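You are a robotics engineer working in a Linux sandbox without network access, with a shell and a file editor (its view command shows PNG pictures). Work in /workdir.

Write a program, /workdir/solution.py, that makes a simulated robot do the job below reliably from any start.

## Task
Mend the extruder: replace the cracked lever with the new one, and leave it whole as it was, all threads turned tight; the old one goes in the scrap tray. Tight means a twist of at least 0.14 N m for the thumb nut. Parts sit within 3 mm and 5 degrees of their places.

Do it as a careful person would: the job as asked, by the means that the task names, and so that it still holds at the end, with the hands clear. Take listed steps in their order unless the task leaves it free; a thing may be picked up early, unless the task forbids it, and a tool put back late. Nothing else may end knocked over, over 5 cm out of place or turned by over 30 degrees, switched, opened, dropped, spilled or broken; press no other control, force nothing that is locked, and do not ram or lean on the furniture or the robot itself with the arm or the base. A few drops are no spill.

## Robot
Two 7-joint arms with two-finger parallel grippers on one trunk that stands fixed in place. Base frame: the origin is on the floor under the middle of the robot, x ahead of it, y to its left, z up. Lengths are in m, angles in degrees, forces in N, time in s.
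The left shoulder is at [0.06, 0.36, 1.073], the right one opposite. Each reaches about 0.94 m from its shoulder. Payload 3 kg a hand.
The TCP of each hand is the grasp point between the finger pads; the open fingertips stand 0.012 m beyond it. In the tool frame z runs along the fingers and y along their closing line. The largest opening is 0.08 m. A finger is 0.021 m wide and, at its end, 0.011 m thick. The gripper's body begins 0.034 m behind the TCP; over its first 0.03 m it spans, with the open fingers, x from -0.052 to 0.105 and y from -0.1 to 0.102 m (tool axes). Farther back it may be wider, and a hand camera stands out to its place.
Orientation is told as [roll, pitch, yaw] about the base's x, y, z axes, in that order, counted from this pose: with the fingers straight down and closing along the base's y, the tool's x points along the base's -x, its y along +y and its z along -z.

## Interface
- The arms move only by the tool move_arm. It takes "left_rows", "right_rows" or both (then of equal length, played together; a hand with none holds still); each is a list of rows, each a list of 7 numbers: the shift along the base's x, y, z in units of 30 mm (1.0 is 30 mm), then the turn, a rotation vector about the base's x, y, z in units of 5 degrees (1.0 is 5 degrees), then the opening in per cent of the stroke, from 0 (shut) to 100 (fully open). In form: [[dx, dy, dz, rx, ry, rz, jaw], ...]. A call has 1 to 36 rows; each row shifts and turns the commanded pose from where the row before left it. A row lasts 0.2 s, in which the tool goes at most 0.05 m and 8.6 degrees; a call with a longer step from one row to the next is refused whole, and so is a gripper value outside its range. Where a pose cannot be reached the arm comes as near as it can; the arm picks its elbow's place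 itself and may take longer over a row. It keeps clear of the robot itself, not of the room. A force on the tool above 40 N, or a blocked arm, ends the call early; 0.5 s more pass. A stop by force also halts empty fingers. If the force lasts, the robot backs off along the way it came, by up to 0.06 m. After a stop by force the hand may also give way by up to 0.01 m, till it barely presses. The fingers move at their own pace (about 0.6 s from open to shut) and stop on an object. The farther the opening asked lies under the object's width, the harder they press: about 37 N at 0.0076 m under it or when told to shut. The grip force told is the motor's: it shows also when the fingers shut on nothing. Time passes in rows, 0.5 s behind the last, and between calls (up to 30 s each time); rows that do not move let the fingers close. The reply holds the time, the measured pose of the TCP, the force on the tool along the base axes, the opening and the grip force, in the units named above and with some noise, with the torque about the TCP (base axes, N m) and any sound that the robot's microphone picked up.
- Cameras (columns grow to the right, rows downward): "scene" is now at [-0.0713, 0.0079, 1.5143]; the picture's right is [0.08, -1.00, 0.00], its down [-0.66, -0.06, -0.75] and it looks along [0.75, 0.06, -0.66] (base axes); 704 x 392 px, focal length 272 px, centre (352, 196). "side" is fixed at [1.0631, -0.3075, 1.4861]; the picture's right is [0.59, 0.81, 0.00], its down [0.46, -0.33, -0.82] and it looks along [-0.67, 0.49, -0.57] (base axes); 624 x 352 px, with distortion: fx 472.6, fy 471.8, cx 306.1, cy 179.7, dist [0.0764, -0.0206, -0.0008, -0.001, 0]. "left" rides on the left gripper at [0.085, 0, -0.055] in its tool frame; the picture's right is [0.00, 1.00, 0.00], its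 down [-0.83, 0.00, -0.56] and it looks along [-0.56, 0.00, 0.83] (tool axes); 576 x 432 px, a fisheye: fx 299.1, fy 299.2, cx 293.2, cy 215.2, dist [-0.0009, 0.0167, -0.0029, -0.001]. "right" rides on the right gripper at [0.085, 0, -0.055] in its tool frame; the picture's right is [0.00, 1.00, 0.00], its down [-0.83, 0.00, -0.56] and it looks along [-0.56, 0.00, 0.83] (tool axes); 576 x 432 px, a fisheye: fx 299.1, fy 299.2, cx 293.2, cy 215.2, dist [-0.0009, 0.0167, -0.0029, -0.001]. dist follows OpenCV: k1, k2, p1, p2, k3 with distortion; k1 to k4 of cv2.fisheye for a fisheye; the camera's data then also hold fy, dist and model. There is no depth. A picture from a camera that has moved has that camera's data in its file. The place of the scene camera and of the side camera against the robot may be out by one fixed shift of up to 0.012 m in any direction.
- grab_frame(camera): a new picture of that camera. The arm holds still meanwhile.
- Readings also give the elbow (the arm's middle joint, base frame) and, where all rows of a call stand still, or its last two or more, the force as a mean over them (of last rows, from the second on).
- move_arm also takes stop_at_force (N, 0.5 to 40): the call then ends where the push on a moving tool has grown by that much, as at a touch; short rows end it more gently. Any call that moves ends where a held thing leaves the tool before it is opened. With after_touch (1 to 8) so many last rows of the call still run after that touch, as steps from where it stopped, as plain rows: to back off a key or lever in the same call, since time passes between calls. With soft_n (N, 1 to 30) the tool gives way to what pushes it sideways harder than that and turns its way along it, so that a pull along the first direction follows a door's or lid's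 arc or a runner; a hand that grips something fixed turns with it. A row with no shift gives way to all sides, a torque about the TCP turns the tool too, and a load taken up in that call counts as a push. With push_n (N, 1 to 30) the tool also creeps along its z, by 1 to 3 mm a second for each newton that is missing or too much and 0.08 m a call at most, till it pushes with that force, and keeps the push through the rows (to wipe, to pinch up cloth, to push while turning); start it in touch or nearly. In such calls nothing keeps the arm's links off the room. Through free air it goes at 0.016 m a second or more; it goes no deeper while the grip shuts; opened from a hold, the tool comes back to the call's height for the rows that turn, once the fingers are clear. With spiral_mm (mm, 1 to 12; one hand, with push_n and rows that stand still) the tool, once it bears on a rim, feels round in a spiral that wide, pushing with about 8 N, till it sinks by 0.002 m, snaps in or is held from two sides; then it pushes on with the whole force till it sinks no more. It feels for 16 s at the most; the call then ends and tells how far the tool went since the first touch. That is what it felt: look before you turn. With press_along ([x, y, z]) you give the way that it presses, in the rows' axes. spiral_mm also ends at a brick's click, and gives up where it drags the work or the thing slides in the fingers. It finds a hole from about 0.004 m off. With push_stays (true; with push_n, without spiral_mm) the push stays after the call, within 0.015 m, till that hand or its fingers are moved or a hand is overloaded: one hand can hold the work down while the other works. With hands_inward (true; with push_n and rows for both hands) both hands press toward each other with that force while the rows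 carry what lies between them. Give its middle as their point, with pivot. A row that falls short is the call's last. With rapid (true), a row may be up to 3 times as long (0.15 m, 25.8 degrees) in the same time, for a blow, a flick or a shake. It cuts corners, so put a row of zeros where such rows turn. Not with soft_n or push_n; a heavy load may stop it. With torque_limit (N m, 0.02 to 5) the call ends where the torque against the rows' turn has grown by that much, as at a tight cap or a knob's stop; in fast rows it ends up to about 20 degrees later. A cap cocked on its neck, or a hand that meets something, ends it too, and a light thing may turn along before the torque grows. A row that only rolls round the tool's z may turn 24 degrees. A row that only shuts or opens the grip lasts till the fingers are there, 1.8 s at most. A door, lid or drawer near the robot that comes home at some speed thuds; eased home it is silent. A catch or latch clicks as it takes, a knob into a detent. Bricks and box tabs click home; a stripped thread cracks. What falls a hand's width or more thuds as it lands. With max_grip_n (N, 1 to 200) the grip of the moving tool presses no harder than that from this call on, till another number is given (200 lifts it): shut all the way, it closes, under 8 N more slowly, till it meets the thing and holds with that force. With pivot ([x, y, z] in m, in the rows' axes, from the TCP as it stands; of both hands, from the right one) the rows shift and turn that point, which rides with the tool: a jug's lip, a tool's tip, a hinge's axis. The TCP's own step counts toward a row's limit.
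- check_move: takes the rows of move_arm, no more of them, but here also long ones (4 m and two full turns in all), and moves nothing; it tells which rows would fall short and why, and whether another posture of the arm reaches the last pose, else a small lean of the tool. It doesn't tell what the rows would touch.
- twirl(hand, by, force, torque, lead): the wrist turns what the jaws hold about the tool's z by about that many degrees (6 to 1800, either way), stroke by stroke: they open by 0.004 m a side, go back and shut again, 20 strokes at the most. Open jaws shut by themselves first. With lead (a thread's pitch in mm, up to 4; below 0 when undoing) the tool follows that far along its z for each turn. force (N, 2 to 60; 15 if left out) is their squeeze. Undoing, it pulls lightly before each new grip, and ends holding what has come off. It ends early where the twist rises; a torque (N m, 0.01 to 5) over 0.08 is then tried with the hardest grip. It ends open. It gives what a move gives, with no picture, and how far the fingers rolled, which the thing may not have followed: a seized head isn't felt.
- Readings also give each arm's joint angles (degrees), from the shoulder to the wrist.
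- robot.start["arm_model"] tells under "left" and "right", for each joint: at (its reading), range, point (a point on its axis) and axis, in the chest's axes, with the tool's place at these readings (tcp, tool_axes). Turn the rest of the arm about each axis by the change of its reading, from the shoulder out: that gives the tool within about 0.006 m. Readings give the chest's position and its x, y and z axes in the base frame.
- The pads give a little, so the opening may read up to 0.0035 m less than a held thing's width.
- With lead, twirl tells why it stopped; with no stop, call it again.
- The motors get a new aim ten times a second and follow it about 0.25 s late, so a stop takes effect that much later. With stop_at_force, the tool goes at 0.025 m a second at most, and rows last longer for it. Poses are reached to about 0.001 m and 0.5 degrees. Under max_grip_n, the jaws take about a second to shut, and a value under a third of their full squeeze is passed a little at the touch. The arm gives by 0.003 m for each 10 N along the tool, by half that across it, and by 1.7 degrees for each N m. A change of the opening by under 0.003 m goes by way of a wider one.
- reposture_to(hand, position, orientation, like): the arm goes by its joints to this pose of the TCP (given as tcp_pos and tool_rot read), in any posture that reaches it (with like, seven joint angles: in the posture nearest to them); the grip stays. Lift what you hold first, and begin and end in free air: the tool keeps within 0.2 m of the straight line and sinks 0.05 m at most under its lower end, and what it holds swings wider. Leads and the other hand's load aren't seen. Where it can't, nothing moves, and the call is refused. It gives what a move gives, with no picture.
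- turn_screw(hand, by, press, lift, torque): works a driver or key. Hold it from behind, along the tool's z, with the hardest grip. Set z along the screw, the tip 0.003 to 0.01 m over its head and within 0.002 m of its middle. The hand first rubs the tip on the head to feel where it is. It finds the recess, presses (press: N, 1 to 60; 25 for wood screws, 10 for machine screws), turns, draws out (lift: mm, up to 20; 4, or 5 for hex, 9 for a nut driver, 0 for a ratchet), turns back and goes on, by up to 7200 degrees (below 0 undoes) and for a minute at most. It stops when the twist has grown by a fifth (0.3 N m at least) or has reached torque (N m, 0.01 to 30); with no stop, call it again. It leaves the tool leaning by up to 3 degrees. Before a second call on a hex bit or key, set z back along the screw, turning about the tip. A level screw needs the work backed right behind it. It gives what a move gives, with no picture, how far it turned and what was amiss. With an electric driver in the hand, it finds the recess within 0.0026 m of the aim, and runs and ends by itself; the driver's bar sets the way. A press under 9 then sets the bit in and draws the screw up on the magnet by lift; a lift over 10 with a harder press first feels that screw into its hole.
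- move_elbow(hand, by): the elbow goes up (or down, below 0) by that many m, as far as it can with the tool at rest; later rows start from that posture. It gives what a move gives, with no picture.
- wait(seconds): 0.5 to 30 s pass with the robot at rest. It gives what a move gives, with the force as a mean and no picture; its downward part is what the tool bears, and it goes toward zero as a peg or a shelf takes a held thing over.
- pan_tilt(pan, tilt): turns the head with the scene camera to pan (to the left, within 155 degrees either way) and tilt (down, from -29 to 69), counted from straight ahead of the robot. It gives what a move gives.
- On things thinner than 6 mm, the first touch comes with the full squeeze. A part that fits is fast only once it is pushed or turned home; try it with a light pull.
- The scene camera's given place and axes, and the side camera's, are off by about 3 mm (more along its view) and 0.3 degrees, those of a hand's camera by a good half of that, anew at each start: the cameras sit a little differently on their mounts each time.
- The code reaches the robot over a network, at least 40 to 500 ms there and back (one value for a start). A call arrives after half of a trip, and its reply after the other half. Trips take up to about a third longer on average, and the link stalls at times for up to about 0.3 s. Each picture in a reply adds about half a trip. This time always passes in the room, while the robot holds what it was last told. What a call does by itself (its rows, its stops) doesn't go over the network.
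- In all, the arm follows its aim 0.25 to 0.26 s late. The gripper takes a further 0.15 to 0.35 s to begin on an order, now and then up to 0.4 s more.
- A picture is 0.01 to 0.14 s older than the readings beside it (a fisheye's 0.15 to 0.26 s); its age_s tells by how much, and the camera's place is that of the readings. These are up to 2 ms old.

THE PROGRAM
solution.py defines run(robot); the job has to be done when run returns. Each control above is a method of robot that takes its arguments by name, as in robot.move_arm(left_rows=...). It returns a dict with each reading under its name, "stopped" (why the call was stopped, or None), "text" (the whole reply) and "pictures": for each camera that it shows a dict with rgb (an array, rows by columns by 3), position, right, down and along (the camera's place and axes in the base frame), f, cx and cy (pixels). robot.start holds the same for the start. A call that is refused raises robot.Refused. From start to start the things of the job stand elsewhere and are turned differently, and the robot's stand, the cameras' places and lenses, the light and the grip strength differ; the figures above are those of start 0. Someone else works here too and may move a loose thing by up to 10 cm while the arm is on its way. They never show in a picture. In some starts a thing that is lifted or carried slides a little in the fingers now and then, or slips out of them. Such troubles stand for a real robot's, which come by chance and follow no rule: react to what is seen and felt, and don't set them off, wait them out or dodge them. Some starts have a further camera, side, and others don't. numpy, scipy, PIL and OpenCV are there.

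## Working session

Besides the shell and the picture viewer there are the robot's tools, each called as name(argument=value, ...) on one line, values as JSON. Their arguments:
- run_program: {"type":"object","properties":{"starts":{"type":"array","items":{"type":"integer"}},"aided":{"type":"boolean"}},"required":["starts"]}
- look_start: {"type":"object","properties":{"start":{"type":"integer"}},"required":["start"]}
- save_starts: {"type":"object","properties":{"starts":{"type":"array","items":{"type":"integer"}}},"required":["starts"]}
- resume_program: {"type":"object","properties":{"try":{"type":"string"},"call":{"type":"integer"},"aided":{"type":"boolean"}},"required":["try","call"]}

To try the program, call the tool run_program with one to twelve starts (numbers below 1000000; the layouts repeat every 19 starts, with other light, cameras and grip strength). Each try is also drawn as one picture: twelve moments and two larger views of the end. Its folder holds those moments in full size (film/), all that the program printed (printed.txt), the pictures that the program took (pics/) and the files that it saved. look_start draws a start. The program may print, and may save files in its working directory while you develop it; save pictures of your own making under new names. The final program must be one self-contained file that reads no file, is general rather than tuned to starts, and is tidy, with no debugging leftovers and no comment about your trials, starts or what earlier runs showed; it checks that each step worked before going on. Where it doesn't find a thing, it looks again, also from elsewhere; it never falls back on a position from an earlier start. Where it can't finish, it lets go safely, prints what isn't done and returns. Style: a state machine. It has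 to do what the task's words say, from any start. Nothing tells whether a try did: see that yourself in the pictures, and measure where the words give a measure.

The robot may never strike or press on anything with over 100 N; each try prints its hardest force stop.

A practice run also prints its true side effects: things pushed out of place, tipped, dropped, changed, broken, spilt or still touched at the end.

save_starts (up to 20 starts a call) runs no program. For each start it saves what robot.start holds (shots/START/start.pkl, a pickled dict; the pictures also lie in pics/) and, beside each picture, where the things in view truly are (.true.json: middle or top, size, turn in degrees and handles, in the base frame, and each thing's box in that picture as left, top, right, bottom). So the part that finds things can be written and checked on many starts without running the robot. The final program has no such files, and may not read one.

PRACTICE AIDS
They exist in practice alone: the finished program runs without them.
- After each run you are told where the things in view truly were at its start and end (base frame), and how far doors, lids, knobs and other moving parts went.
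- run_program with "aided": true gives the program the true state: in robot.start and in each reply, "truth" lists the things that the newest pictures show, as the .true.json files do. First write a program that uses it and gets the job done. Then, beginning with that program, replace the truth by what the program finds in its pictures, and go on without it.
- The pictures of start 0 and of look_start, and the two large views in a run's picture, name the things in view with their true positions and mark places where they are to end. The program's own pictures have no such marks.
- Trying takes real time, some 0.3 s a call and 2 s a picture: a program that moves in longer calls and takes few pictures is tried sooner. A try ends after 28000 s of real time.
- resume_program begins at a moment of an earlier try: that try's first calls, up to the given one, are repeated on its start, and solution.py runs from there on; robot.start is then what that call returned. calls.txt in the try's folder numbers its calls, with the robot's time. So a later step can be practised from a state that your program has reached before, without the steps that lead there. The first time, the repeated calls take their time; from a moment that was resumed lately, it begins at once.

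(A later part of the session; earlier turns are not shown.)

```bash
cd /workdir && cat src/50_bench.py
```

```text
# ---------------------------------------------------------------------------
# What is known of the bench
# ---------------------------------------------------------------------------

# A handle is a place to grip, in the part's axes and in mm: its middle, the closing line, the width
# along it, how far below the middle the fingertips may go, and how far closing may swing the part round.
Handle = collections.namedtuple("Handle", "point across width depth cost swing", defaults=(0, 0))
X, Y = np.eye(3)[:2]

NUT_HANDLES = [Handle((0, 0, 6), (math.sin(turn), math.cos(turn), 0), 19.5, 4) for turn in np.arange(5) * np.pi / 5]
NUT_HANDLES += [Handle((0, 0, 6), X, 19.5, 4, 2.5)]
COVER_HANDLES = [Handle((0, 14, 11.4), Y, 11.6, 3.4), Handle((0, 14, 11.4), X, 35.6, 3.4, 4)]
COVER_HANDLES += [Handle((along, 0, 3), apply(pose(turn=(tipped, 0, 0)), Y), 55.7, 10, 8 + abs(along) / 25)
                  for along in (0, -22, 22) for tipped in (0, COVER_TIPS)]
LEVER_HANDLES = [Handle((along, 0, 6), across, width, 5, cost, swing)
                 for along, cost, swing in ((72.5, 0, 30), (78, 0.6, 15), (60, 0.3, 45), (50, 0.3, 60), (39, 0.3, 30))
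                 for across, width in ((Y, 10.9), (UP, 12))]
LEVER_HANDLES += [Handle((21, -3.1, 6), Y, 17, 5, 2), Handle((0, 0, 6), Y, 14.6, 5, 3), Handle((0, 0, 6), UP, 12, 5, 3)]

# A nut that is set down on its rim, so rolled, tips upright, or from its top onto its side.
TIPPING_UPRIGHT, TIPPING_OVER = (30, -30, 42, -42), (100, -100, 112, -112)

# How far off a guess may be, in mm and degrees, for a part that lies flat and for one that may lean.
LYING, ASKEW = (4, 4, 0.3, 0.3, 0.3, 5), (5, 5, 5, 10, 10, 8)

# A fit of this quality is believed; one of this quality leaves no room for a better one.
SURE, PLAIN = 0.58, 0.72

# Things are set down within the first distance of the extruder and looked for within the second.
WORK_RADIUS, SEARCH_RADIUS = 0.28, 0.42


class Part:
    """A loose thing: it rests somewhere, sits in its seat or is in a hand."""

    def __init__(self, name, shape, area, seats=(), handles=(), rolls=(0,), period=360, key=(0, 0, 0), entry=0):
        self.name, self.shape, self.colour, self.area = name, shape, shape[0].colour, area * MM ** 2
        self.seats, self.handles, self.rolls, self.period = seats, handles, rolls, period
        self.key, self.entry = np.array(key) * MM, entry * MM
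        self.middle = middle_of(shape)
        self.rest = self.seat = self.arm = self.held = self.width = None
        self.lost, self.turned, self.tight, self.mishaps = True, 0.0, False, collections.Counter()

    @property
    def place(self):
        return self.arm.tool @ self.held if self.arm else self.rest

    @property
    def centre(self):
        return apply(self.place, self.middle)

    def yaws(self, roll):
        """Yaws at which the part, so rolled, looks different."""
        period = max(self.period, 180) if roll % 180 else self.period
        return np.linspace(0, period, max(4, period // 10), endpoint=False)

    def roll_at(self, place):
        """The roll into which the part would settle from a place."""
        return max(self.rolls, key=lambda roll: place[2, :3] @ pose(turn=(roll, 0, 0))[2, :3])

    def lies_at(self, place, seat=None):
        self.rest, self.seat, self.arm, self.lost = place, seat, None, False

    def goes_into(self, arm, held, width):
        self.arm, self.held, self.width, self.seat, self.lost, self.tight = arm, held, width, None, False, False

    def lose(self):
        self.rest, self.seat, self.arm, self.lost = self.place, None, None, True


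class Bench:
    """The extruder, the loose things and the bare wood between them."""

    def __init__(self, extruder):
        self.nuts = [Part("thumb nut", NUT, 340, NUT_SEATS, NUT_HANDLES, (0, 180, 90, -90), 36, entry=5.5)
                     for _ in STUDS]
        self.cover = Part("cover", COVER, 4900, [COVER_SEAT], COVER_HANDLES, (0, 180 - COVER_TIPS),
                          key=(0, STUDS[0][1], 0), entry=11.5)
        self.old_lever, self.new_lever = (
            Part(name, shape, 1200, [LEVER_SEAT], LEVER_HANDLES, rolls=(0, 180, -90), entry=13)
            for name, shape in (("cracked lever", OLD_LEVER), ("new lever", NEW_LEVER)))
        self.tray = Part("scrap tray", TRAY, 10000, period=180)
        self.parts = [*self.nuts, self.cover, self.old_lever, self.new_lever, self.tray]
        for part, seat in zip(self.parts, (*NUT_SEATS, COVER_SEAT, LEVER_SEAT)):
            part.seat = seat
        self.put_extruder(extruder)
        self.map = Sheet(extruder[:3, 3], SEARCH_RADIUS, 0.004)
        self.seen = np.zeros((self.map.count, self.map.count))
        self.showed = {colour: self.seen.copy() for colour in ("wood", *(part.colour for part in self.parts))}

    def put_extruder(self, place):
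        self.extruder, self.level = place, place[2, 3]
        for part in self.parts:
            if part.seat:
                part.lies_at(self.seat_place(part.seat), part.seat)

    def seat_place(self, seat):
        return self.extruder @ flat(*np.array(seat) * MM)

    def in_seat(self, seat):
        return next((part for part in self.parts if part.seat == seat), None)

    def open_seats(self, part):
        return [seat for seat in part.seats if self.in_seat(seat) in (None, part)]

    def seat_at(self, part, place):
        """The seat in which a part sits if it is at this place, or None. A loose nut may sit high."""
        play, marks = THREAD_LENGTH * (part in self.nuts and not part.tight), [part.key, part.middle]
        for seat in self.open_seats(part):
            off = apply(place, marks) - apply(self.seat_place(seat), marks)
            off[:, 2] -= np.clip(off[:, 2], 0, play)
            if np.linalg.norm(off, axis=1).max() < 2.5 * MM and lean_of(place) < 4:
                return seat
        return None

    def is_aside(self, part):
        """True if a part is known to lie on the bench, off the extruder."""
        return not (part.arm or part.lost) and part.centre[2] < self.level + 0.025

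    def scene(self, *without):
        return [(FRAME, self.extruder)] + [(TRAY_WALLS if part is self.tray else part.shape, part.place)
                                           for part in self.parts if not part.lost and part not in without]

    def solid_points(self, *without):
        """Points on the edges of all that a hand could run into."""
        return np.vstack([apply(place, piece.edges[0]) for shape, place in self.scene(*without) for piece in shape])

    def floor_at(self, point):
        in_tray = not self.tray.lost and (np.abs(apply(inverse(self.tray.place), point)[:2]) < TRAY_HALF).all()
        return self.level + TRAY_FLOOR * in_tray

    def settled(self, part, place):
        """The place tipped into the nearest stable posture, and down on the floor if that is near."""
        centre, up = apply(place, part.middle), place[:3, :3] @ pose(turn=(part.roll_at(place), 0, 0))[2, :3]
        place = about(centre, unit(np.cross(up, UP)) * math.degrees(math.acos(min(up[2], 1)))) @ place
        height = apply(place, corners_of(part.shape))[:, 2].min() - self.floor_at(centre)
        return raised(place, -height * (height < 4.5 * MM))

    def may_lie_at(self, part, place):
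        """False for a place that is far off, inside a known thing, or has had the part's colour all along."""
        centre = apply(place, [part.middle])
        if part is not self.tray and part.rest is not None and np.linalg.norm(centre - part.centre) > 0.03:
            share = cv2.blur(self.showed[part.colour] / np.maximum(self.seen, 1), (3, 3))
            if self.map.read(share, centre[None])[0, 0] > 0.35:
                return False
        depth = min(piece.distance(apply(inverse(at), centre))[0] for shape, at in self.scene(part) for piece in shape)
        return depth > -2.5 * MM and apart(flat(*centre[0]), self.extruder) < SEARCH_RADIUS

    def candidates(self, part, picture):
        """The places at which a picture may show a part lying flat, the likeliest first."""
        scene, fits = self.scene(part), []
        sheet = Sheet((*picture.camera[:2, 3], self.level + 1.5 * part.middle[2]), 0.4, 0.002)
        for patch, roll in itertools.product(patches(picture, part.colour, sheet, part.area, scene, 3)[:5], part.rolls):
            floor = self.level if part is self.tray else self.floor_at(patch)
            for guess in likely_places(picture, part.colour, part.shape, lying(part.shape, roll), patch, floor,
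                                       part.yaws(roll), scene, 2):
                fits.append(fit([picture], part.shape, guess, scene, (5, 5, 0.3, 0, 0, 8), reaches=(5, 3, 2)))
        return [entry.place for entry in best_first(fits, 0.25) if self.may_lie_at(part, entry.place)]

    def suspects(self, part, pictures, floor):
        """The places at which pictures from several sides of a point may show a part, however it lies."""
        scene = self.scene(part)
        guesses = [place for picture in pictures for place in self.candidates(part, picture)[:3]]
        guesses += [self.seat_place(seat) for seat in self.open_seats(part)]
        fits = [fit(pictures, part.shape, guess, scene, LYING) for guess in guesses]
        if not best_first(fits, PLAIN):
            guesses += [part.rest] * (part.rest is not None)
            middles = lumps(pictures, part.colour, floor, part.area * 0.02, scene)[:3]
            for middle, roll in itertools.product(middles, part.rolls):
                guesses += likely_poses(pictures, part.colour, part.shape, middle, roll, part.yaws(roll))
            fits += [fit(pictures, part.shape, guess, scene, ASKEW) for guess in guesses]
        return [entry.place for entry in best_first(fits, 0.4) if self.may_lie_at(part, entry.place)]

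    def note_colours(self, picture):
        """Maps the colours that a picture shows between the known things."""
        rows, columns = np.indices(self.seen.shape)
        steep = unit(picture.camera[:3, 3] - self.map.point(columns, rows))[..., 2] > 0.5
        shown = steep * (1 - self.map.hidden(picture, self.scene()))
        self.seen += shown * self.map.throw(picture, np.ones_like(picture.valid))
        for colour, layer in self.showed.items():
            layer += shown * self.map.throw(picture, picture.share[colour])

    def rule_out(self, point):
        cv2.circle(self.showed["wood"], np.round(self.map.cells(point)).astype(int).tolist(), 6, 0, -1)

    def clearance(self, part):
        """A map of the distance to all that is not bare wood, this part aside."""
        taken = self.showed["wood"] < 0.7 * np.maximum(self.seen, 0.5)
        taken = cv2.blur(taken.astype(np.float32), (3, 3)) > 0.45
        taken[[0, -1]] = taken[:, [0, -1]] = True
        for shape, place in self.scene(part):
            outline = cv2.convexHull(self.map.cells(apply(place, corners_of(shape))).round().astype(np.int32))
            taken |= cv2.fillConvexPoly(np.zeros_like(self.seen), outline, 1) > 0
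        return cv2.distanceTransform((~taken).astype(np.uint8), cv2.DIST_L2, 5) * self.map.cell

    def search_spots(self, part):
        """Where to look for a lost part: where it was, round the extruder, then farther out over open wood."""
        last = self.extruder[:3, 3] if part.rest is None else np.r_[part.centre[:2], self.level]
        inner, outer = (apply(self.extruder, np.c_[disc(0, 0, radius, count), np.zeros(count)])
                        for radius, count in ((0.14, 4), (0.3, 10)))
        outer = outer[self.map.read(self.clearance(part), outer[None])[0] > 0.03]
        return [last, *sorted(inner, key=lambda spot: np.linalg.norm(spot - last)), *outer]

    def free_places(self, part, arms, postures=None):
        """Places on bare wood where these arms may set a part down, upright or in these postures, with costs."""
        clearance = self.clearance(part)
        spots = self.map.point(*np.indices(clearance.shape)[:, ::4, ::4].reshape(2, -1))
        away = np.linalg.norm((spots - self.extruder[:3, 3])[:, :2], axis=1)
        spots, away = spots[(away > 0.08) & (away < WORK_RADIUS)], away[(away > 0.08) & (away < WORK_RADIUS)]
        stretch = np.min([np.linalg.norm((spots - arm.shoulder)[:, :2], axis=1) for arm in arms], 0)
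        places = []
        for yaw, posture in itertools.product(range(0, 360, 30), postures or [lying(part.shape, 0)]):
            posture = flat(0, 0, 0, yaw) @ posture
            outline = apply(posture, np.vstack([piece.edges[0][::9] for piece in part.shape]))
            room = self.map.read(clearance, spots[:, None] + np.vstack([outline, outline / 2])).min(1)
            costs = 10 * away + 4 * ramp(-room, -0.045, -0.012) + 5 * ramp(stretch, 0.7, 0.86) + lean_of(posture) / 10
            places += [(costs[index], flat(*spots[index, :2], self.level) @ posture)
                       for index in np.nonzero(room > 0.012)[0]]
        places.sort(key=lambda entry: entry[0])
        return places[:400] + places[400::5]

    def places_in_tray(self):
        """Places for the cracked lever on the tray's floor, with their costs."""
        lever = self.old_lever
        posture = lying(lever.shape[1:2], lever.roll_at(lever.place))
        posture[:3, 3] += 3.7 * MM * posture[:3, 0]
        offsets = [(0, 0), *itertools.product((-12, 12), (7, -7)), *itertools.product((-24, 24), (10, -10))]
        return [(abs(turn) / 15, self.tray.place @ flat(0, aside * MM, TRAY_FLOOR, turn + half_turn) @ posture)
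                for half_turn in (0, 180) for turn, aside in offsets]

    def in_tray(self, part):
        if part.arm or part.lost or self.tray.lost:
            return False
        corners = apply(inverse(self.tray.place) @ part.place, corners_of(part.shape))
        return bool((np.abs(corners[:, :2]) < TRAY_HALF).all())


# ---------------------------------------------------------------------------
# Choosing an arm, a grip and a place
# ---------------------------------------------------------------------------

HOVER, TRAVEL_HEIGHT = 0.028, 0.125
FINGERTIP = np.array([(x, y, 12) for x in (-10.5, 10.5) for y in (-1, 1)]) * MM

RELEASE = 6 * MM
MEETING_HEIGHT, DRAG = 0.1, 0.03
CARRY_HEIGHT, CARRY_MARGIN, CARRY_STEP = 0.03, 0.01, 0.018

# A load may tilt in the fingers. Its far end is carried higher by this share of its distance from them.
SAG = 0.28

# The hand may pitch about its closing line. Closing may also roll a lever a little.
PITCHES, SKEWS = (0, 8, -8, 15, -15, 22, -22, 30, -30, 38), (0, 10, -10)

# After so many grips have failed, a loose part is dragged before it is tried again.
MOST_MISHAPS = 3

# The fingertips go at least this far beyond a handle's middle.
LEAST_DEPTH = 1 * MM

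# `tool` is the tool's pose in the part's axes as it closes, `held` the part's in the tool's once it has.
Grip = collections.namedtuple("Grip", "cost tool held width opening handle", defaults=(None, None))
Move = collections.namedtuple("Move", "arm grip place")


def grips_of(part, up, askew):
    """The ways to take a part in whose axes this way is up."""
    grips, up = [], unit(np.array(up))
    for (number, handle), side in itertools.product(enumerate(part.handles), (1, -1)):
        across, point = side * np.array(handle.across), np.array(handle.point) * MM
        if abs(across @ up) > 0.72 or any(0 < piece.entry(point, up[None])[0] < np.inf for piece in part.shape):
            continue
        along, face = unit(across * (across @ up) - up), unit(UP - across * across[2]) * np.sign(up[2])
        floors = [(up, ((point - corners_of(part.shape)) @ up).max() - 0.5 * MM),
                  (face, handle.depth * MM) if face @ up > 0.75 else (-along, 1.5 * handle.depth * MM)]
        square = np.eye(4)
        square[:3] = np.c_[np.cross(across, along), across, along, point]
        askews = itertools.product(SKEWS, range(-handle.swing, handle.swing + 1, 15))
        for (skew, swing), pitch in itertools.product(askews if askew and handle.swing else [(0, 0)], PITCHES):
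            swung, pitched = about(point, skew * square[:3, 0] + swing * up) @ square, pose(turn=(0, pitch, 0))
            slant = math.radians(abs(swing))
            opening = (handle.width + 21 * math.sin(slant)) / math.cos(slant) + 11 + abs(skew) / 3
            tips = apply(pitched, FINGERTIP * (1, opening / 2 + 13.5, 1))
            ahead = min(((tips @ swung[:3, :3].T @ normal).min() + depth) / -(normal @ swung[:3, 2])
                        for normal, depth in floors)
            tool = flat(0, 0, max(ahead, LEAST_DEPTH - tips[:, 2].max())) @ pitched
            camera_at_tail = part.handles is LEVER_HANDLES and square[0, 0] > 0
            cost = handle.cost + 10 * abs(across @ up) + 0.5 * camera_at_tail
            cost += 0.8 * (abs(pitch) / 15) ** 1.2 + abs(skew) / 2 + abs(swing) / 10
            grips.append(Grip(cost, swung @ tool, inverse(square @ tool), handle.width * MM, opening * MM, number))
    return grips


def hand_shape(*gaps):
    return HAND_BODY + finger_shape(*[round(gap / MM) for gap in gaps])


def can_share(first, second):
    """True if two hands can have these grips on one part at once, each leaning no more than it can."""
    offset = first.held @ second.tool
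    pairs = itertools.product(*[hand_shape(grip.width, grip.width + 2 * RELEASE) for grip in (first, second)])
    return -0.55 < offset[2, 2] < 0.3 and all(own.room_to(other, offset) > 6 * MM for own, other in pairs)


class Planner:
    """Plans the moves of one part on the bench as it is now."""

    def __init__(self, bench, part, arms):
        """`arms` tells what it costs to use each arm."""
        self.bench, self.part, self.arms = bench, part, arms
        self.solid, self.clearance = bench.solid_points(part), bench.clearance(part)

    def is_clear(self, shape, place, margin, lowest):
        """True if a shape can come straight down to a place."""
        if apply(place, corners_of(shape))[:, 2].min() < self.bench.level + lowest:
            return False
        points, down = apply(inverse(place), self.solid), -place[None, 2, :3]
        return all(piece.entry(points, down, margin).min() == np.inf for piece in shape)

    def hand_is_clear(self, tool, width, opening, lowest=-3 * MM):
        return (self.is_clear(HAND_BODY, tool, 4 * MM, 6 * MM)
                and self.is_clear(finger_shape(round(width / MM), round(opening / MM)), tool, 0.5 * MM, lowest))

    def can_take(self, place, grip):
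        swung = place @ grip.tool @ grip.held
        if not self.hand_is_clear(place @ grip.tool, grip.width, grip.opening, -0.7 * MM):
            return False
        if np.allclose(swung, place):
            return True
        own = apply(inverse(grip.tool), corners_of(self.part.shape))
        return (self.is_clear(self.part.shape, swung, 3 * MM, -np.inf)
                and all(finger.distance(own).min() > 1.5 * MM for finger in finger_shape(round(grip.opening / MM))))

    def strain(self, arm, tools):
        """The strain at tool poses or at the hovering poses above them, whichever is worse."""
        return np.maximum(arm.strain(tools), arm.strain(raised(tools, HOVER)))

    def crowding(self, points):
        """0 over open wood, up to 1 over other things or beside the bench."""
        return ramp(-self.bench.map.read(self.clearance, points[None])[0], -0.06, 0)

    def free_places(self, postures=None):
        return self.bench.free_places(self.part, [self.part.arm] if self.part.arm else self.arms, postures)

    def holds(self, start):
        """The arms and grips that could take the part at the start, with their costs; None is where it is now."""
        part = self.part
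        if start is None and part.arm:
            return [(0, part.arm, Grip(0, None, part.held, part.width))]
        if start is None and not part.seat and sum(part.mishaps.values()) >= MOST_MISHAPS:
            return []
        askew = start is None
        start = part.place if start is None else start
        grips, holds = grips_of(part, tuple(start[2, :3].round(2)), askew), []
        for arm, cost in self.arms.items() if grips else ():
            strains = self.strain(arm, start @ np.array([grip.tool for grip in grips]))
            holds += [(cost + grip.cost + strain + 2 * part.mishaps[grip.handle], arm, grip)
                      for grip, strain in zip(grips, strains) if strain < np.inf]
        return sorted(holds, key=lambda hold: hold[0])

    def moves(self, goals, start=None, most_lean=50):
        """The moves to any of the goals with their costs, the cheapest first."""
        places, extras = np.array([place for _, place in goals]), np.array([cost for cost, _ in goals])
        taken_at, waiting, order = self.part.place if start is None else start, [], itertools.count()
        for cost, arm, grip in self.holds(start) + [(np.inf, None, None)] if goals else ():
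            while waiting and waiting[0][0] <= cost + extras.min():
                total, _, move = heapq.heappop(waiting)
                if self.hand_is_clear(move.place @ inverse(move.grip.held), move.grip.width, move.grip.width + RELEASE):
                    yield total, move
            if arm and (grip.tool is None or self.can_take(taken_at, grip)):
                tools = places @ inverse(grip.held)
                totals = cost + extras + self.strain(arm, tools)
                for index in np.nonzero((totals < np.inf) & (-tools[:, 2, 2] > math.cos(math.radians(most_lean))))[0]:
                    heapq.heappush(waiting, (totals[index], next(order), Move(arm, grip, places[index])))

    def direct(self, goals, start=None, most_lean=50):
        return next(self.moves(goals, start, most_lean), (np.inf, None))

    def stopover(self, goals, most_lean=50, postures=None):
        """The best move to a free place from which the part can go on to a goal, with the cost of both."""
        best, tried = (np.inf, None), set()
        for total, move in self.moves(self.free_places(postures)):
            if total >= best[0] or len(tried) >= (40 if best[1] else 200):
                break
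            if move.place.tobytes() not in tried:
                tried.add(move.place.tobytes())
                total += self.direct(goals, move.place, most_lean)[0]
                best = min(best, (total, move), key=lambda entry: entry[0])
        return best

    def tipping(self):
        """The next move towards setting a nut down on its rim, so that it tips and lies better than it does."""
        shape, roll = self.part.shape, self.part.roll_at(self.part.place)
        if self.part not in self.bench.nuts or roll == 0:
            return None
        goals = self.free_places([lying(shape, each) for each in (TIPPING_OVER if roll == 180 else TIPPING_UPRIGHT)])
        return self.direct(goals)[1] or self.stopover(goals[::7], postures=[lying(shape, roll)])[1]

    def as_held(self):
        """The best move that brings the load or the fingertips down on bare wood with the hand upright."""
        part = self.part
        posture = standing(part.shape, FINGERS_DOWN @ part.held)
        sunk = -apply(posture @ inverse(part.held), FINGERTIP)[:, 2].min()
        return self.direct(self.free_places([raised(posture, max(sunk, 0))]))[1]

    def hand_over(self, arms):
        """The moves of two arms by which one passes the part to the other, which can set it down upright."""
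        part = self.part
        seconds = [grip for grip in sorted(grips_of(part, tuple(UP), False), key=lambda grip: grip.cost)
                   if abs(grip.tool[2, 1]) < 0.1 and apply(grip.tool, corners_of(HAND_BODY))[:, 2].min() > 6 * MM]
        spots = [place[:2, 3] for _, place in [*self.bench.free_places(part, arms)[::40], (0, self.bench.extruder)]]
        for _, giver, first in self.holds(None):
            if first.tool is None or self.can_take(part.place, first):
                taker = next(arm for arm in arms if arm is not giver)
                for second in filter(functools.partial(can_share, first), seconds):
                    place = self.meeting_place(spots, giver, inverse(first.held), taker, second.tool)
                    if place is not None:
                        return Move(giver, first, place), Move(taker, second, place)
        return None

    def meeting_place(self, spots, giver, first, taker, second):
        """The part's place over one of the spots at which two hands, so set in its axes, meet most easily."""
        across, up = unit(first[:3, 2] - second[:3, 2]), -unit(first[:3, 2] + second[:3, 2])
        level = inverse(np.r_[np.c_[across, np.cross(up, across), up, first[:3, 3]], [[0, 0, 0, 1]]])
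        hanging = min(apply(level @ frame, corners_of(shape))[:, 2].min()
                      for frame, shape in ((first, HAND_BODY), (second, HAND_BODY), (np.eye(4), self.part.shape)))
        places = np.array([flat(x, y, self.bench.level + MEETING_HEIGHT - hanging, yaw - 90 * giver.sense) @ level
                           for x, y in spots for yaw in (0, -20, 20)])
        strains = giver.strain(places @ first) + taker.strain(places @ second)
        return places[np.argmin(strains + self.crowding(places[:, :3, 3]))] if strains.min() < 1.5 else None

    def drag(self):
        """An arm, a pose with the shut fingertips on the part, and the shift that draws it nearer and into the open."""
        part, options = self.part, []
        back = inverse(part.place)
        outline = apply(part.place, np.vstack([piece.edges[0][::5] for piece in part.shape]))
        for way, aside in itertools.product(np.c_[disc(0, 0, 1, 12), np.zeros(12)], (0, 0.004, 0.008, 0.016)):
            above = part.centre + aside * way + UP
            drop = min(piece.entry(apply(back, above), -back[None, :3, 2], 4 * MM)[0] for piece in part.shape)
            crowding = self.crowding(np.vstack([outline + way * DRAG, outline + 2 * way * DRAG])).mean()
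            way_cost = 100 * aside + 6 * crowding + way[0] / 2
            for yaw, pitch in itertools.product(range(0, 360, 30), (0, 25, 40)) if drop < np.inf else ():
                tip = flat(*above - drop * UP, yaw) @ FINGERS_DOWN @ pose(turn=(0, pitch, 0))
                tool = tip @ flat(0.0105 * (pitch > 0), 0, -0.012)
                options += [(way_cost + cost / 4 + arm.strain(tool) + pitch / 25, arm, tool, DRAG * way)
                            for arm, cost in self.arms.items()]
        for cost, arm, tool, shift in sorted(options, key=lambda option: option[0]):
            poses = raised(tool, -4 * MM), flat(*shift) @ tool
            if cost < np.inf and all(self.hand_is_clear(stage, 0, 0) for stage in poses):
                return arm, tool, shift
        return None

    def lowest_pose(self, tool):
        """The pose above or below this one at which the hand and its load just clear all things."""
        part, rooms = self.part, []
        sag = SAG * np.abs(apply(part.held, corners_of(part.shape))[:, 0]).max()
        for shape, place, spare in ((hand_shape(part.width), tool, 0), (part.shape, tool @ part.held, sag)):
            back = inverse(place)
            below = apply(back, self.solid[::2] - UP)
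            rooms += [piece.entry(below, back[None, :3, 2], CARRY_MARGIN).min() - 1 - spare for piece in shape]
            rooms.append(apply(place, corners_of(shape))[:, 2].min() - self.bench.level - CARRY_HEIGHT)
        return raised(tool, -min(rooms))

    def carrying_path(self, target):
        """The way to a tool pose that keeps the load low and turns it where it would come to least harm."""
        arm, centre = self.part.arm, apply(self.part.held, self.part.middle)
        start, end = apply(arm.tool, centre), apply(target, centre)
        spots = np.linspace(start, end, math.ceil(np.linalg.norm((end - start)[:2]) / CARRY_STEP) + 1)
        turns, top = arm.path_to(target, np.inf), max(arm.tool[2, 3], target[2, 3])

        @functools.lru_cache(maxsize=None)
        def lowest(spot, turn):
            tool = flat(*spots[spot] - apply(turns[turn], centre)) @ turns[turn]
            return self.lowest_pose(arm.within_reach(raised(tool, top - tool[2, 3])))

        def turning_at(halt):
            steps = [(spot, 0) for spot in range(halt)] + [(halt, turn) for turn in range(len(turns))]
            steps += [(spot, len(turns) - 1) for spot in range(halt + 1, len(spots))]
            return np.array([lowest(*step) for step in steps])

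        def risk(tools):
            centres = (tools @ flat(*centre))[:, :3, 3]
            falls = (centres[:, 2] - self.bench.level) * (1 + self.crowding(centres))
            return (falls + np.isinf(arm.strain(tools))).sum()

        halts = {round(share * (len(spots) - 1)) for share in np.linspace(0, 1, 5)}
        tools = min(map(turning_at, halts), key=risk)
        heights = ndimage.maximum_filter1d(np.r_[arm.tool[2, 3], tools[:, 2, 3], target[2, 3]], 3)[1:-1]
        tools[:, 2, 3] = np.minimum(np.maximum.accumulate(heights), np.maximum.accumulate(heights[::-1])[::-1])
        path = [arm.tool]
        for tool in [*tools, target]:
            rise = tool[2, 3] - path[-1][2, 3]
            count = math.ceil(abs(rise) / CARRY_STEP)
            level = path[-1] if rise > 0 else raised(tool, -rise)
            path += [raised(level, rise * step / count) for step in range(1, count)] + [tool]
        return path
```

```bash
cd /workdir && cat src/70_job.py
```

```text
# ---------------------------------------------------------------------------
# The job, as a state machine
# ---------------------------------------------------------------------------

class State(enum.Enum):
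    FIND_EXTRUDER = "find the extruder"
    SURVEY = "look over the bench"
    UNDO_NUTS = "undo the thumb nuts"
    LIFT_COVER = "lift off the cover"
    SCRAP_OLD_LEVER = "put the cracked lever in the scrap tray"
    FIT_NEW_LEVER = "fit the new lever"
    FIT_COVER = "refit the cover"
    FIT_NUTS = "tighten the thumb nuts"
    INSPECT = "inspect the work"
    RECOVER = "recover"
    WITHDRAW = "withdraw"
    DONE = "done"


MOST_SETBACKS, MOST_STEPS = 12, 60
NUT_LEAN, DIRECT_ENOUGH = 10, 4.5


class Job:
    """Each state does one checked step and names the next state, which may be itself."""

    def __init__(self, robot):
        self.robot, self.worker = robot, Worker(robot)
        self.bench = self.resumed = self.part = None
        self.setbacks, self.steps = collections.Counter(), collections.Counter()
        self.inspected = False

    def run(self):
        state = State.FIND_EXTRUDER
        while state is not State.DONE:
            self.steps[state] += 1
            try:
                following = getattr(self, state.name.lower())()
            except (Setback, self.robot.Refused) as setback:
                print(f"Setback ({state.value}): {setback}")
                self.setbacks[state] += 1
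                self.worker.failures[self.worker.arm, self.part] += 0.5
                following = State.WITHDRAW if state is State.WITHDRAW else State.RECOVER
                if state is not State.RECOVER:
                    self.resumed = state
            if self.setbacks[following] >= MOST_SETBACKS or self.steps[following] >= MOST_STEPS:
                following = State.DONE if following is State.WITHDRAW else State.WITHDRAW
            if following is not state:
                print(following.value.capitalize())
            state = following
        self.report()

    # -- States ---------------------------------------------------------------

    def find_extruder(self):
        worker = self.worker
        for picture in self.first_pictures():
            place, quality, _ = extruder_in(picture)
            if quality > 0.7:
                self.bench = worker.bench = Bench(place)
                top = raised(place, TRAVEL_HEIGHT) @ FINGERS_DOWN
                worker.use(min(worker.arms, key=lambda arm: arm.posture(top)[1] + worker.failures[arm, None] / 5))
                return State.SURVEY
        raise Setback("the extruder is nowhere to be seen")

    def survey(self):
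        self.worker.survey()
        return State.UNDO_NUTS

    def undo_nuts(self):
        nuts = sorted((nut for nut in self.bench.nuts if not self.bench.is_aside(nut)),
                      key=lambda nut: (not nut.arm, bool(nut.seat)))
        if not nuts:
            return State.LIFT_COVER
        self.part = nut = nuts[0]
        if nut.seat:
            self.worker.unscrew(nut)
        else:
            self.set_aside(nut, self.over_studs(NUT_SEATS[:1]), NUT_LEAN)
        return State.UNDO_NUTS

    def lift_cover(self):
        self.part = cover = self.bench.cover
        if self.bench.is_aside(cover):
            return State.SCRAP_OLD_LEVER
        self.set_aside(cover, [(0, self.bench.seat_place(COVER_SEAT))])
        return State.LIFT_COVER

    def scrap_old_lever(self):
        bench, worker = self.bench, self.worker
        self.part = lever = bench.old_lever
        leans_on_rim = lever.centre[2] > bench.level + 0.014
        if bench.in_tray(lever) and not (leans_on_rim and self.planner(lever).direct(bench.places_in_tray())[1]):
            return State.INSPECT if bench.new_lever.seat else State.FIT_NEW_LEVER
        if self.is_known(bench.tray) and self.is_known(lever):
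            place = self.bring_towards(lever, bench.places_in_tray())
            picture = place is not None and worker.hover(lever, place, 0.035)
            planned = bench.tray.place
            if picture and worker.sight(bench.tray, picture) and apart(planned, bench.tray.place) < 4 * MM \
                    and angle_between(planned, bench.tray.place) < 5:
                worker.put(lever, bench.tray.place @ inverse(planned) @ place)
        return State.SCRAP_OLD_LEVER

    def fit_new_lever(self):
        return State.FIT_COVER if self.fit(self.bench.new_lever, LEVER_SEAT) else State.FIT_NEW_LEVER

    def fit_cover(self):
        return State.FIT_NUTS if self.fit(self.bench.cover, COVER_SEAT) else State.FIT_COVER

    def fit_nuts(self):
        bench, worker = self.bench, self.worker
        nuts = sorted((nut for nut in bench.nuts if not nut.tight),
                      key=lambda nut: (not nut.arm, not nut.lost, not nut.seat))
        if not nuts:
            return State.INSPECT
        self.part = nut = nuts[0]
        if nut.seat:
            worker.tighten(nut)
        elif self.is_known(nut):
            seat = next(seat for seat in NUT_SEATS if not bench.in_seat(seat))
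            place = self.bring_towards(nut, self.over_studs([seat]), NUT_LEAN)
            if place is not None and worker.hover(nut, place, 0):
                worker.start_thread(nut, seat)
        return State.FIT_NUTS

    def inspect(self):
        bench, worker = self.bench, self.worker
        self.part = None
        for part in (bench.tray, bench.old_lever):
            if not part.lost:
                picture = worker.view_by_any_arm(bench.tray.centre, (0.03, 0, 0.13))
                part.lost = not (picture and worker.sight(part, picture))
        if not bench.in_tray(bench.old_lever):
            return State.SCRAP_OLD_LEVER
        top = apply(bench.extruder, (0, 0, 0.07))
        pictures = worker.views_round(top, (0.02, 0, 0.06), 2)
        for part in (bench.cover, *bench.nuts):
            if not (pictures and worker.sits(part, pictures)):
                raise Setback(f"the {part.name} is not seen in its seat")
        self.inspected = True
        return State.WITHDRAW

    def recover(self):
        """Empties the hand, so that the step is taken up with a fresh grip, and gets it into free air."""
        worker = self.worker
        part = worker.load
        if part and not worker.arm.holds(part.width):
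            part.lose()
        elif part and worker.arm.is_held_back() and worker.arm.holds(part.width):
            worker.let_go(part, part.place, self.bench.seat_at(part, part.place))
        elif part:
            worker.check_hold(part)
            self.lay_down(part)
        if worker.arm and worker.bench and not worker.load:
            if worker.arm.opening == 0:
                worker.arm.set_fingers(worker.arm.gap + RELEASE)
            worker.rise()
            if worker.arm.is_wound_up():
                worker.arm.park()
        return self.resumed

    def withdraw(self):
        """Empties the hand, at a free place or failing that where it is, and takes it out of the way."""
        worker = self.worker
        if worker.load and worker.arm.holds(worker.load.width):
            (worker.lay_down if self.setbacks[State.WITHDRAW] else self.lay_down)(worker.load)
        worker.rise()
        if worker.arm:
            worker.arm.park()
        return State.DONE

    # -- Steps that several states share --------------------------------------

    def first_pictures(self):
        """The pictures that there are at the start, then new ones from places in front of the robot."""
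        if not self.setbacks[State.FIND_EXTRUDER]:
            yield from (Picture(self.robot.start["pictures"][arm.side], arm) for arm in self.worker.arms)
        self.bench = self.worker.bench = None
        for arm in self.worker.arms:
            self.worker.use(arm)
            for x, y, yaw in ((0.42, -0.25, 0), (0.55, -0.3, 0), (0.45, -0.1, 30), (0.45, -0.1, -40)):
                arm.go(flat(*arm.shoulder + (x, y * arm.sense, 0.14), yaw * arm.sense) @ FINGERS_DOWN)
                yield arm.look()

    def is_known(self, part):
        """True if the part's place is known; else it is looked for."""
        if part.lost:
            self.worker.hunt(part)
            return False
        return True

    def over_studs(self, seats):
        return [(0, self.bench.seat_place(seat) @ flat(0, 0, 0.02, yaw)) for seat in seats for yaw in range(0, 360, 36)]

    def planner(self, part):
        return Planner(self.bench, part, self.worker.arm_costs(part))

    def carry_out(self, part, move):
        """Takes the part or, if it is in the hand, sets it down as planned."""
        if move is None:
            self.right(part)
        elif not part.arm:
            self.worker.take(part, move)
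        elif self.worker.hover(part, move.place, 0.025):
            self.worker.put(part, move.place)

    def lay_down(self, part):
        planner = self.planner(part)
        move = planner.direct(planner.free_places())[1] or planner.as_held()
        if not move:
            raise Setback(f"there is no room for the {part.name}")
        self.worker.travel(raised(move.place, TRAVEL_HEIGHT) @ inverse(part.held))
        self.worker.lay_down(part)

    def right(self, part):
        """One step for a part that is the wrong way up or too close to something for the fingers."""
        worker, planner = self.worker, self.planner(part)
        give, take = planner.hand_over(worker.arms) or (None, None)
        if part.arm and not give:
            self.lay_down(part)
        elif part.arm:
            if worker.hover(part, give.place, 0):
                worker.hand_over(part, take)
        elif give:
            worker.use(take.arm)
            worker.take(part, give)
        else:
            part.mishaps.clear()
            drag = None if part.seat else planner.drag()
            if not drag:
                raise Setback(f"there is no way to move the {part.name}")
            worker.drag(part, *drag)

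    def set_aside(self, part, goals, most_lean=50):
        """One step of moving a part to a free place, if possible one from which it can go on to a goal."""
        if self.is_known(part):
            planner = self.planner(part)
            move = planner.stopover(goals, most_lean)[1] if goals else None
            self.carry_out(part, move or planner.direct(planner.free_places())[1] or planner.tipping())

    def bring_towards(self, part, goals, most_lean=50):
        """One step towards a goal. Gives the goal once the part is in the hand and can go right there."""
        planner = self.planner(part)
        cost, move = planner.direct(goals, most_lean=most_lean)
        if part.arm and move:
            return move.place
        if cost > DIRECT_ENOUGH:
            detour, stopover = planner.stopover(goals, most_lean)
            move = stopover if detour < cost else move
        if move:
            self.carry_out(part, move)
        else:
            self.set_aside(part, None)
        return None

    def fit(self, part, seat):
        """One step of fitting a part. True once it sits."""
        self.part = part
        if not part.seat and self.is_known(part):
            place = self.bring_towards(part, [(0, self.bench.seat_place(seat))])
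            if place is not None and self.worker.hover(part, place, part.entry + 0.012):
                self.worker.insert(part, seat)
        return bool(part.seat)

    def report(self):
        bench = self.bench
        undone = [state.value for state, done in (
            (State.SCRAP_OLD_LEVER, bench and bench.in_tray(bench.old_lever)),
            (State.FIT_NEW_LEVER, bench and bench.new_lever.seat),
            (State.FIT_COVER, bench and bench.new_lever.seat and bench.cover.seat),
            (State.FIT_NUTS, bench and all(nut.tight for nut in bench.nuts)),
            (State.INSPECT, self.inspected)) if not done]
        print("Not done: " + "; ".join(undone) if undone else "The extruder is mended.")


def run(robot):
    Job(robot).run()
```

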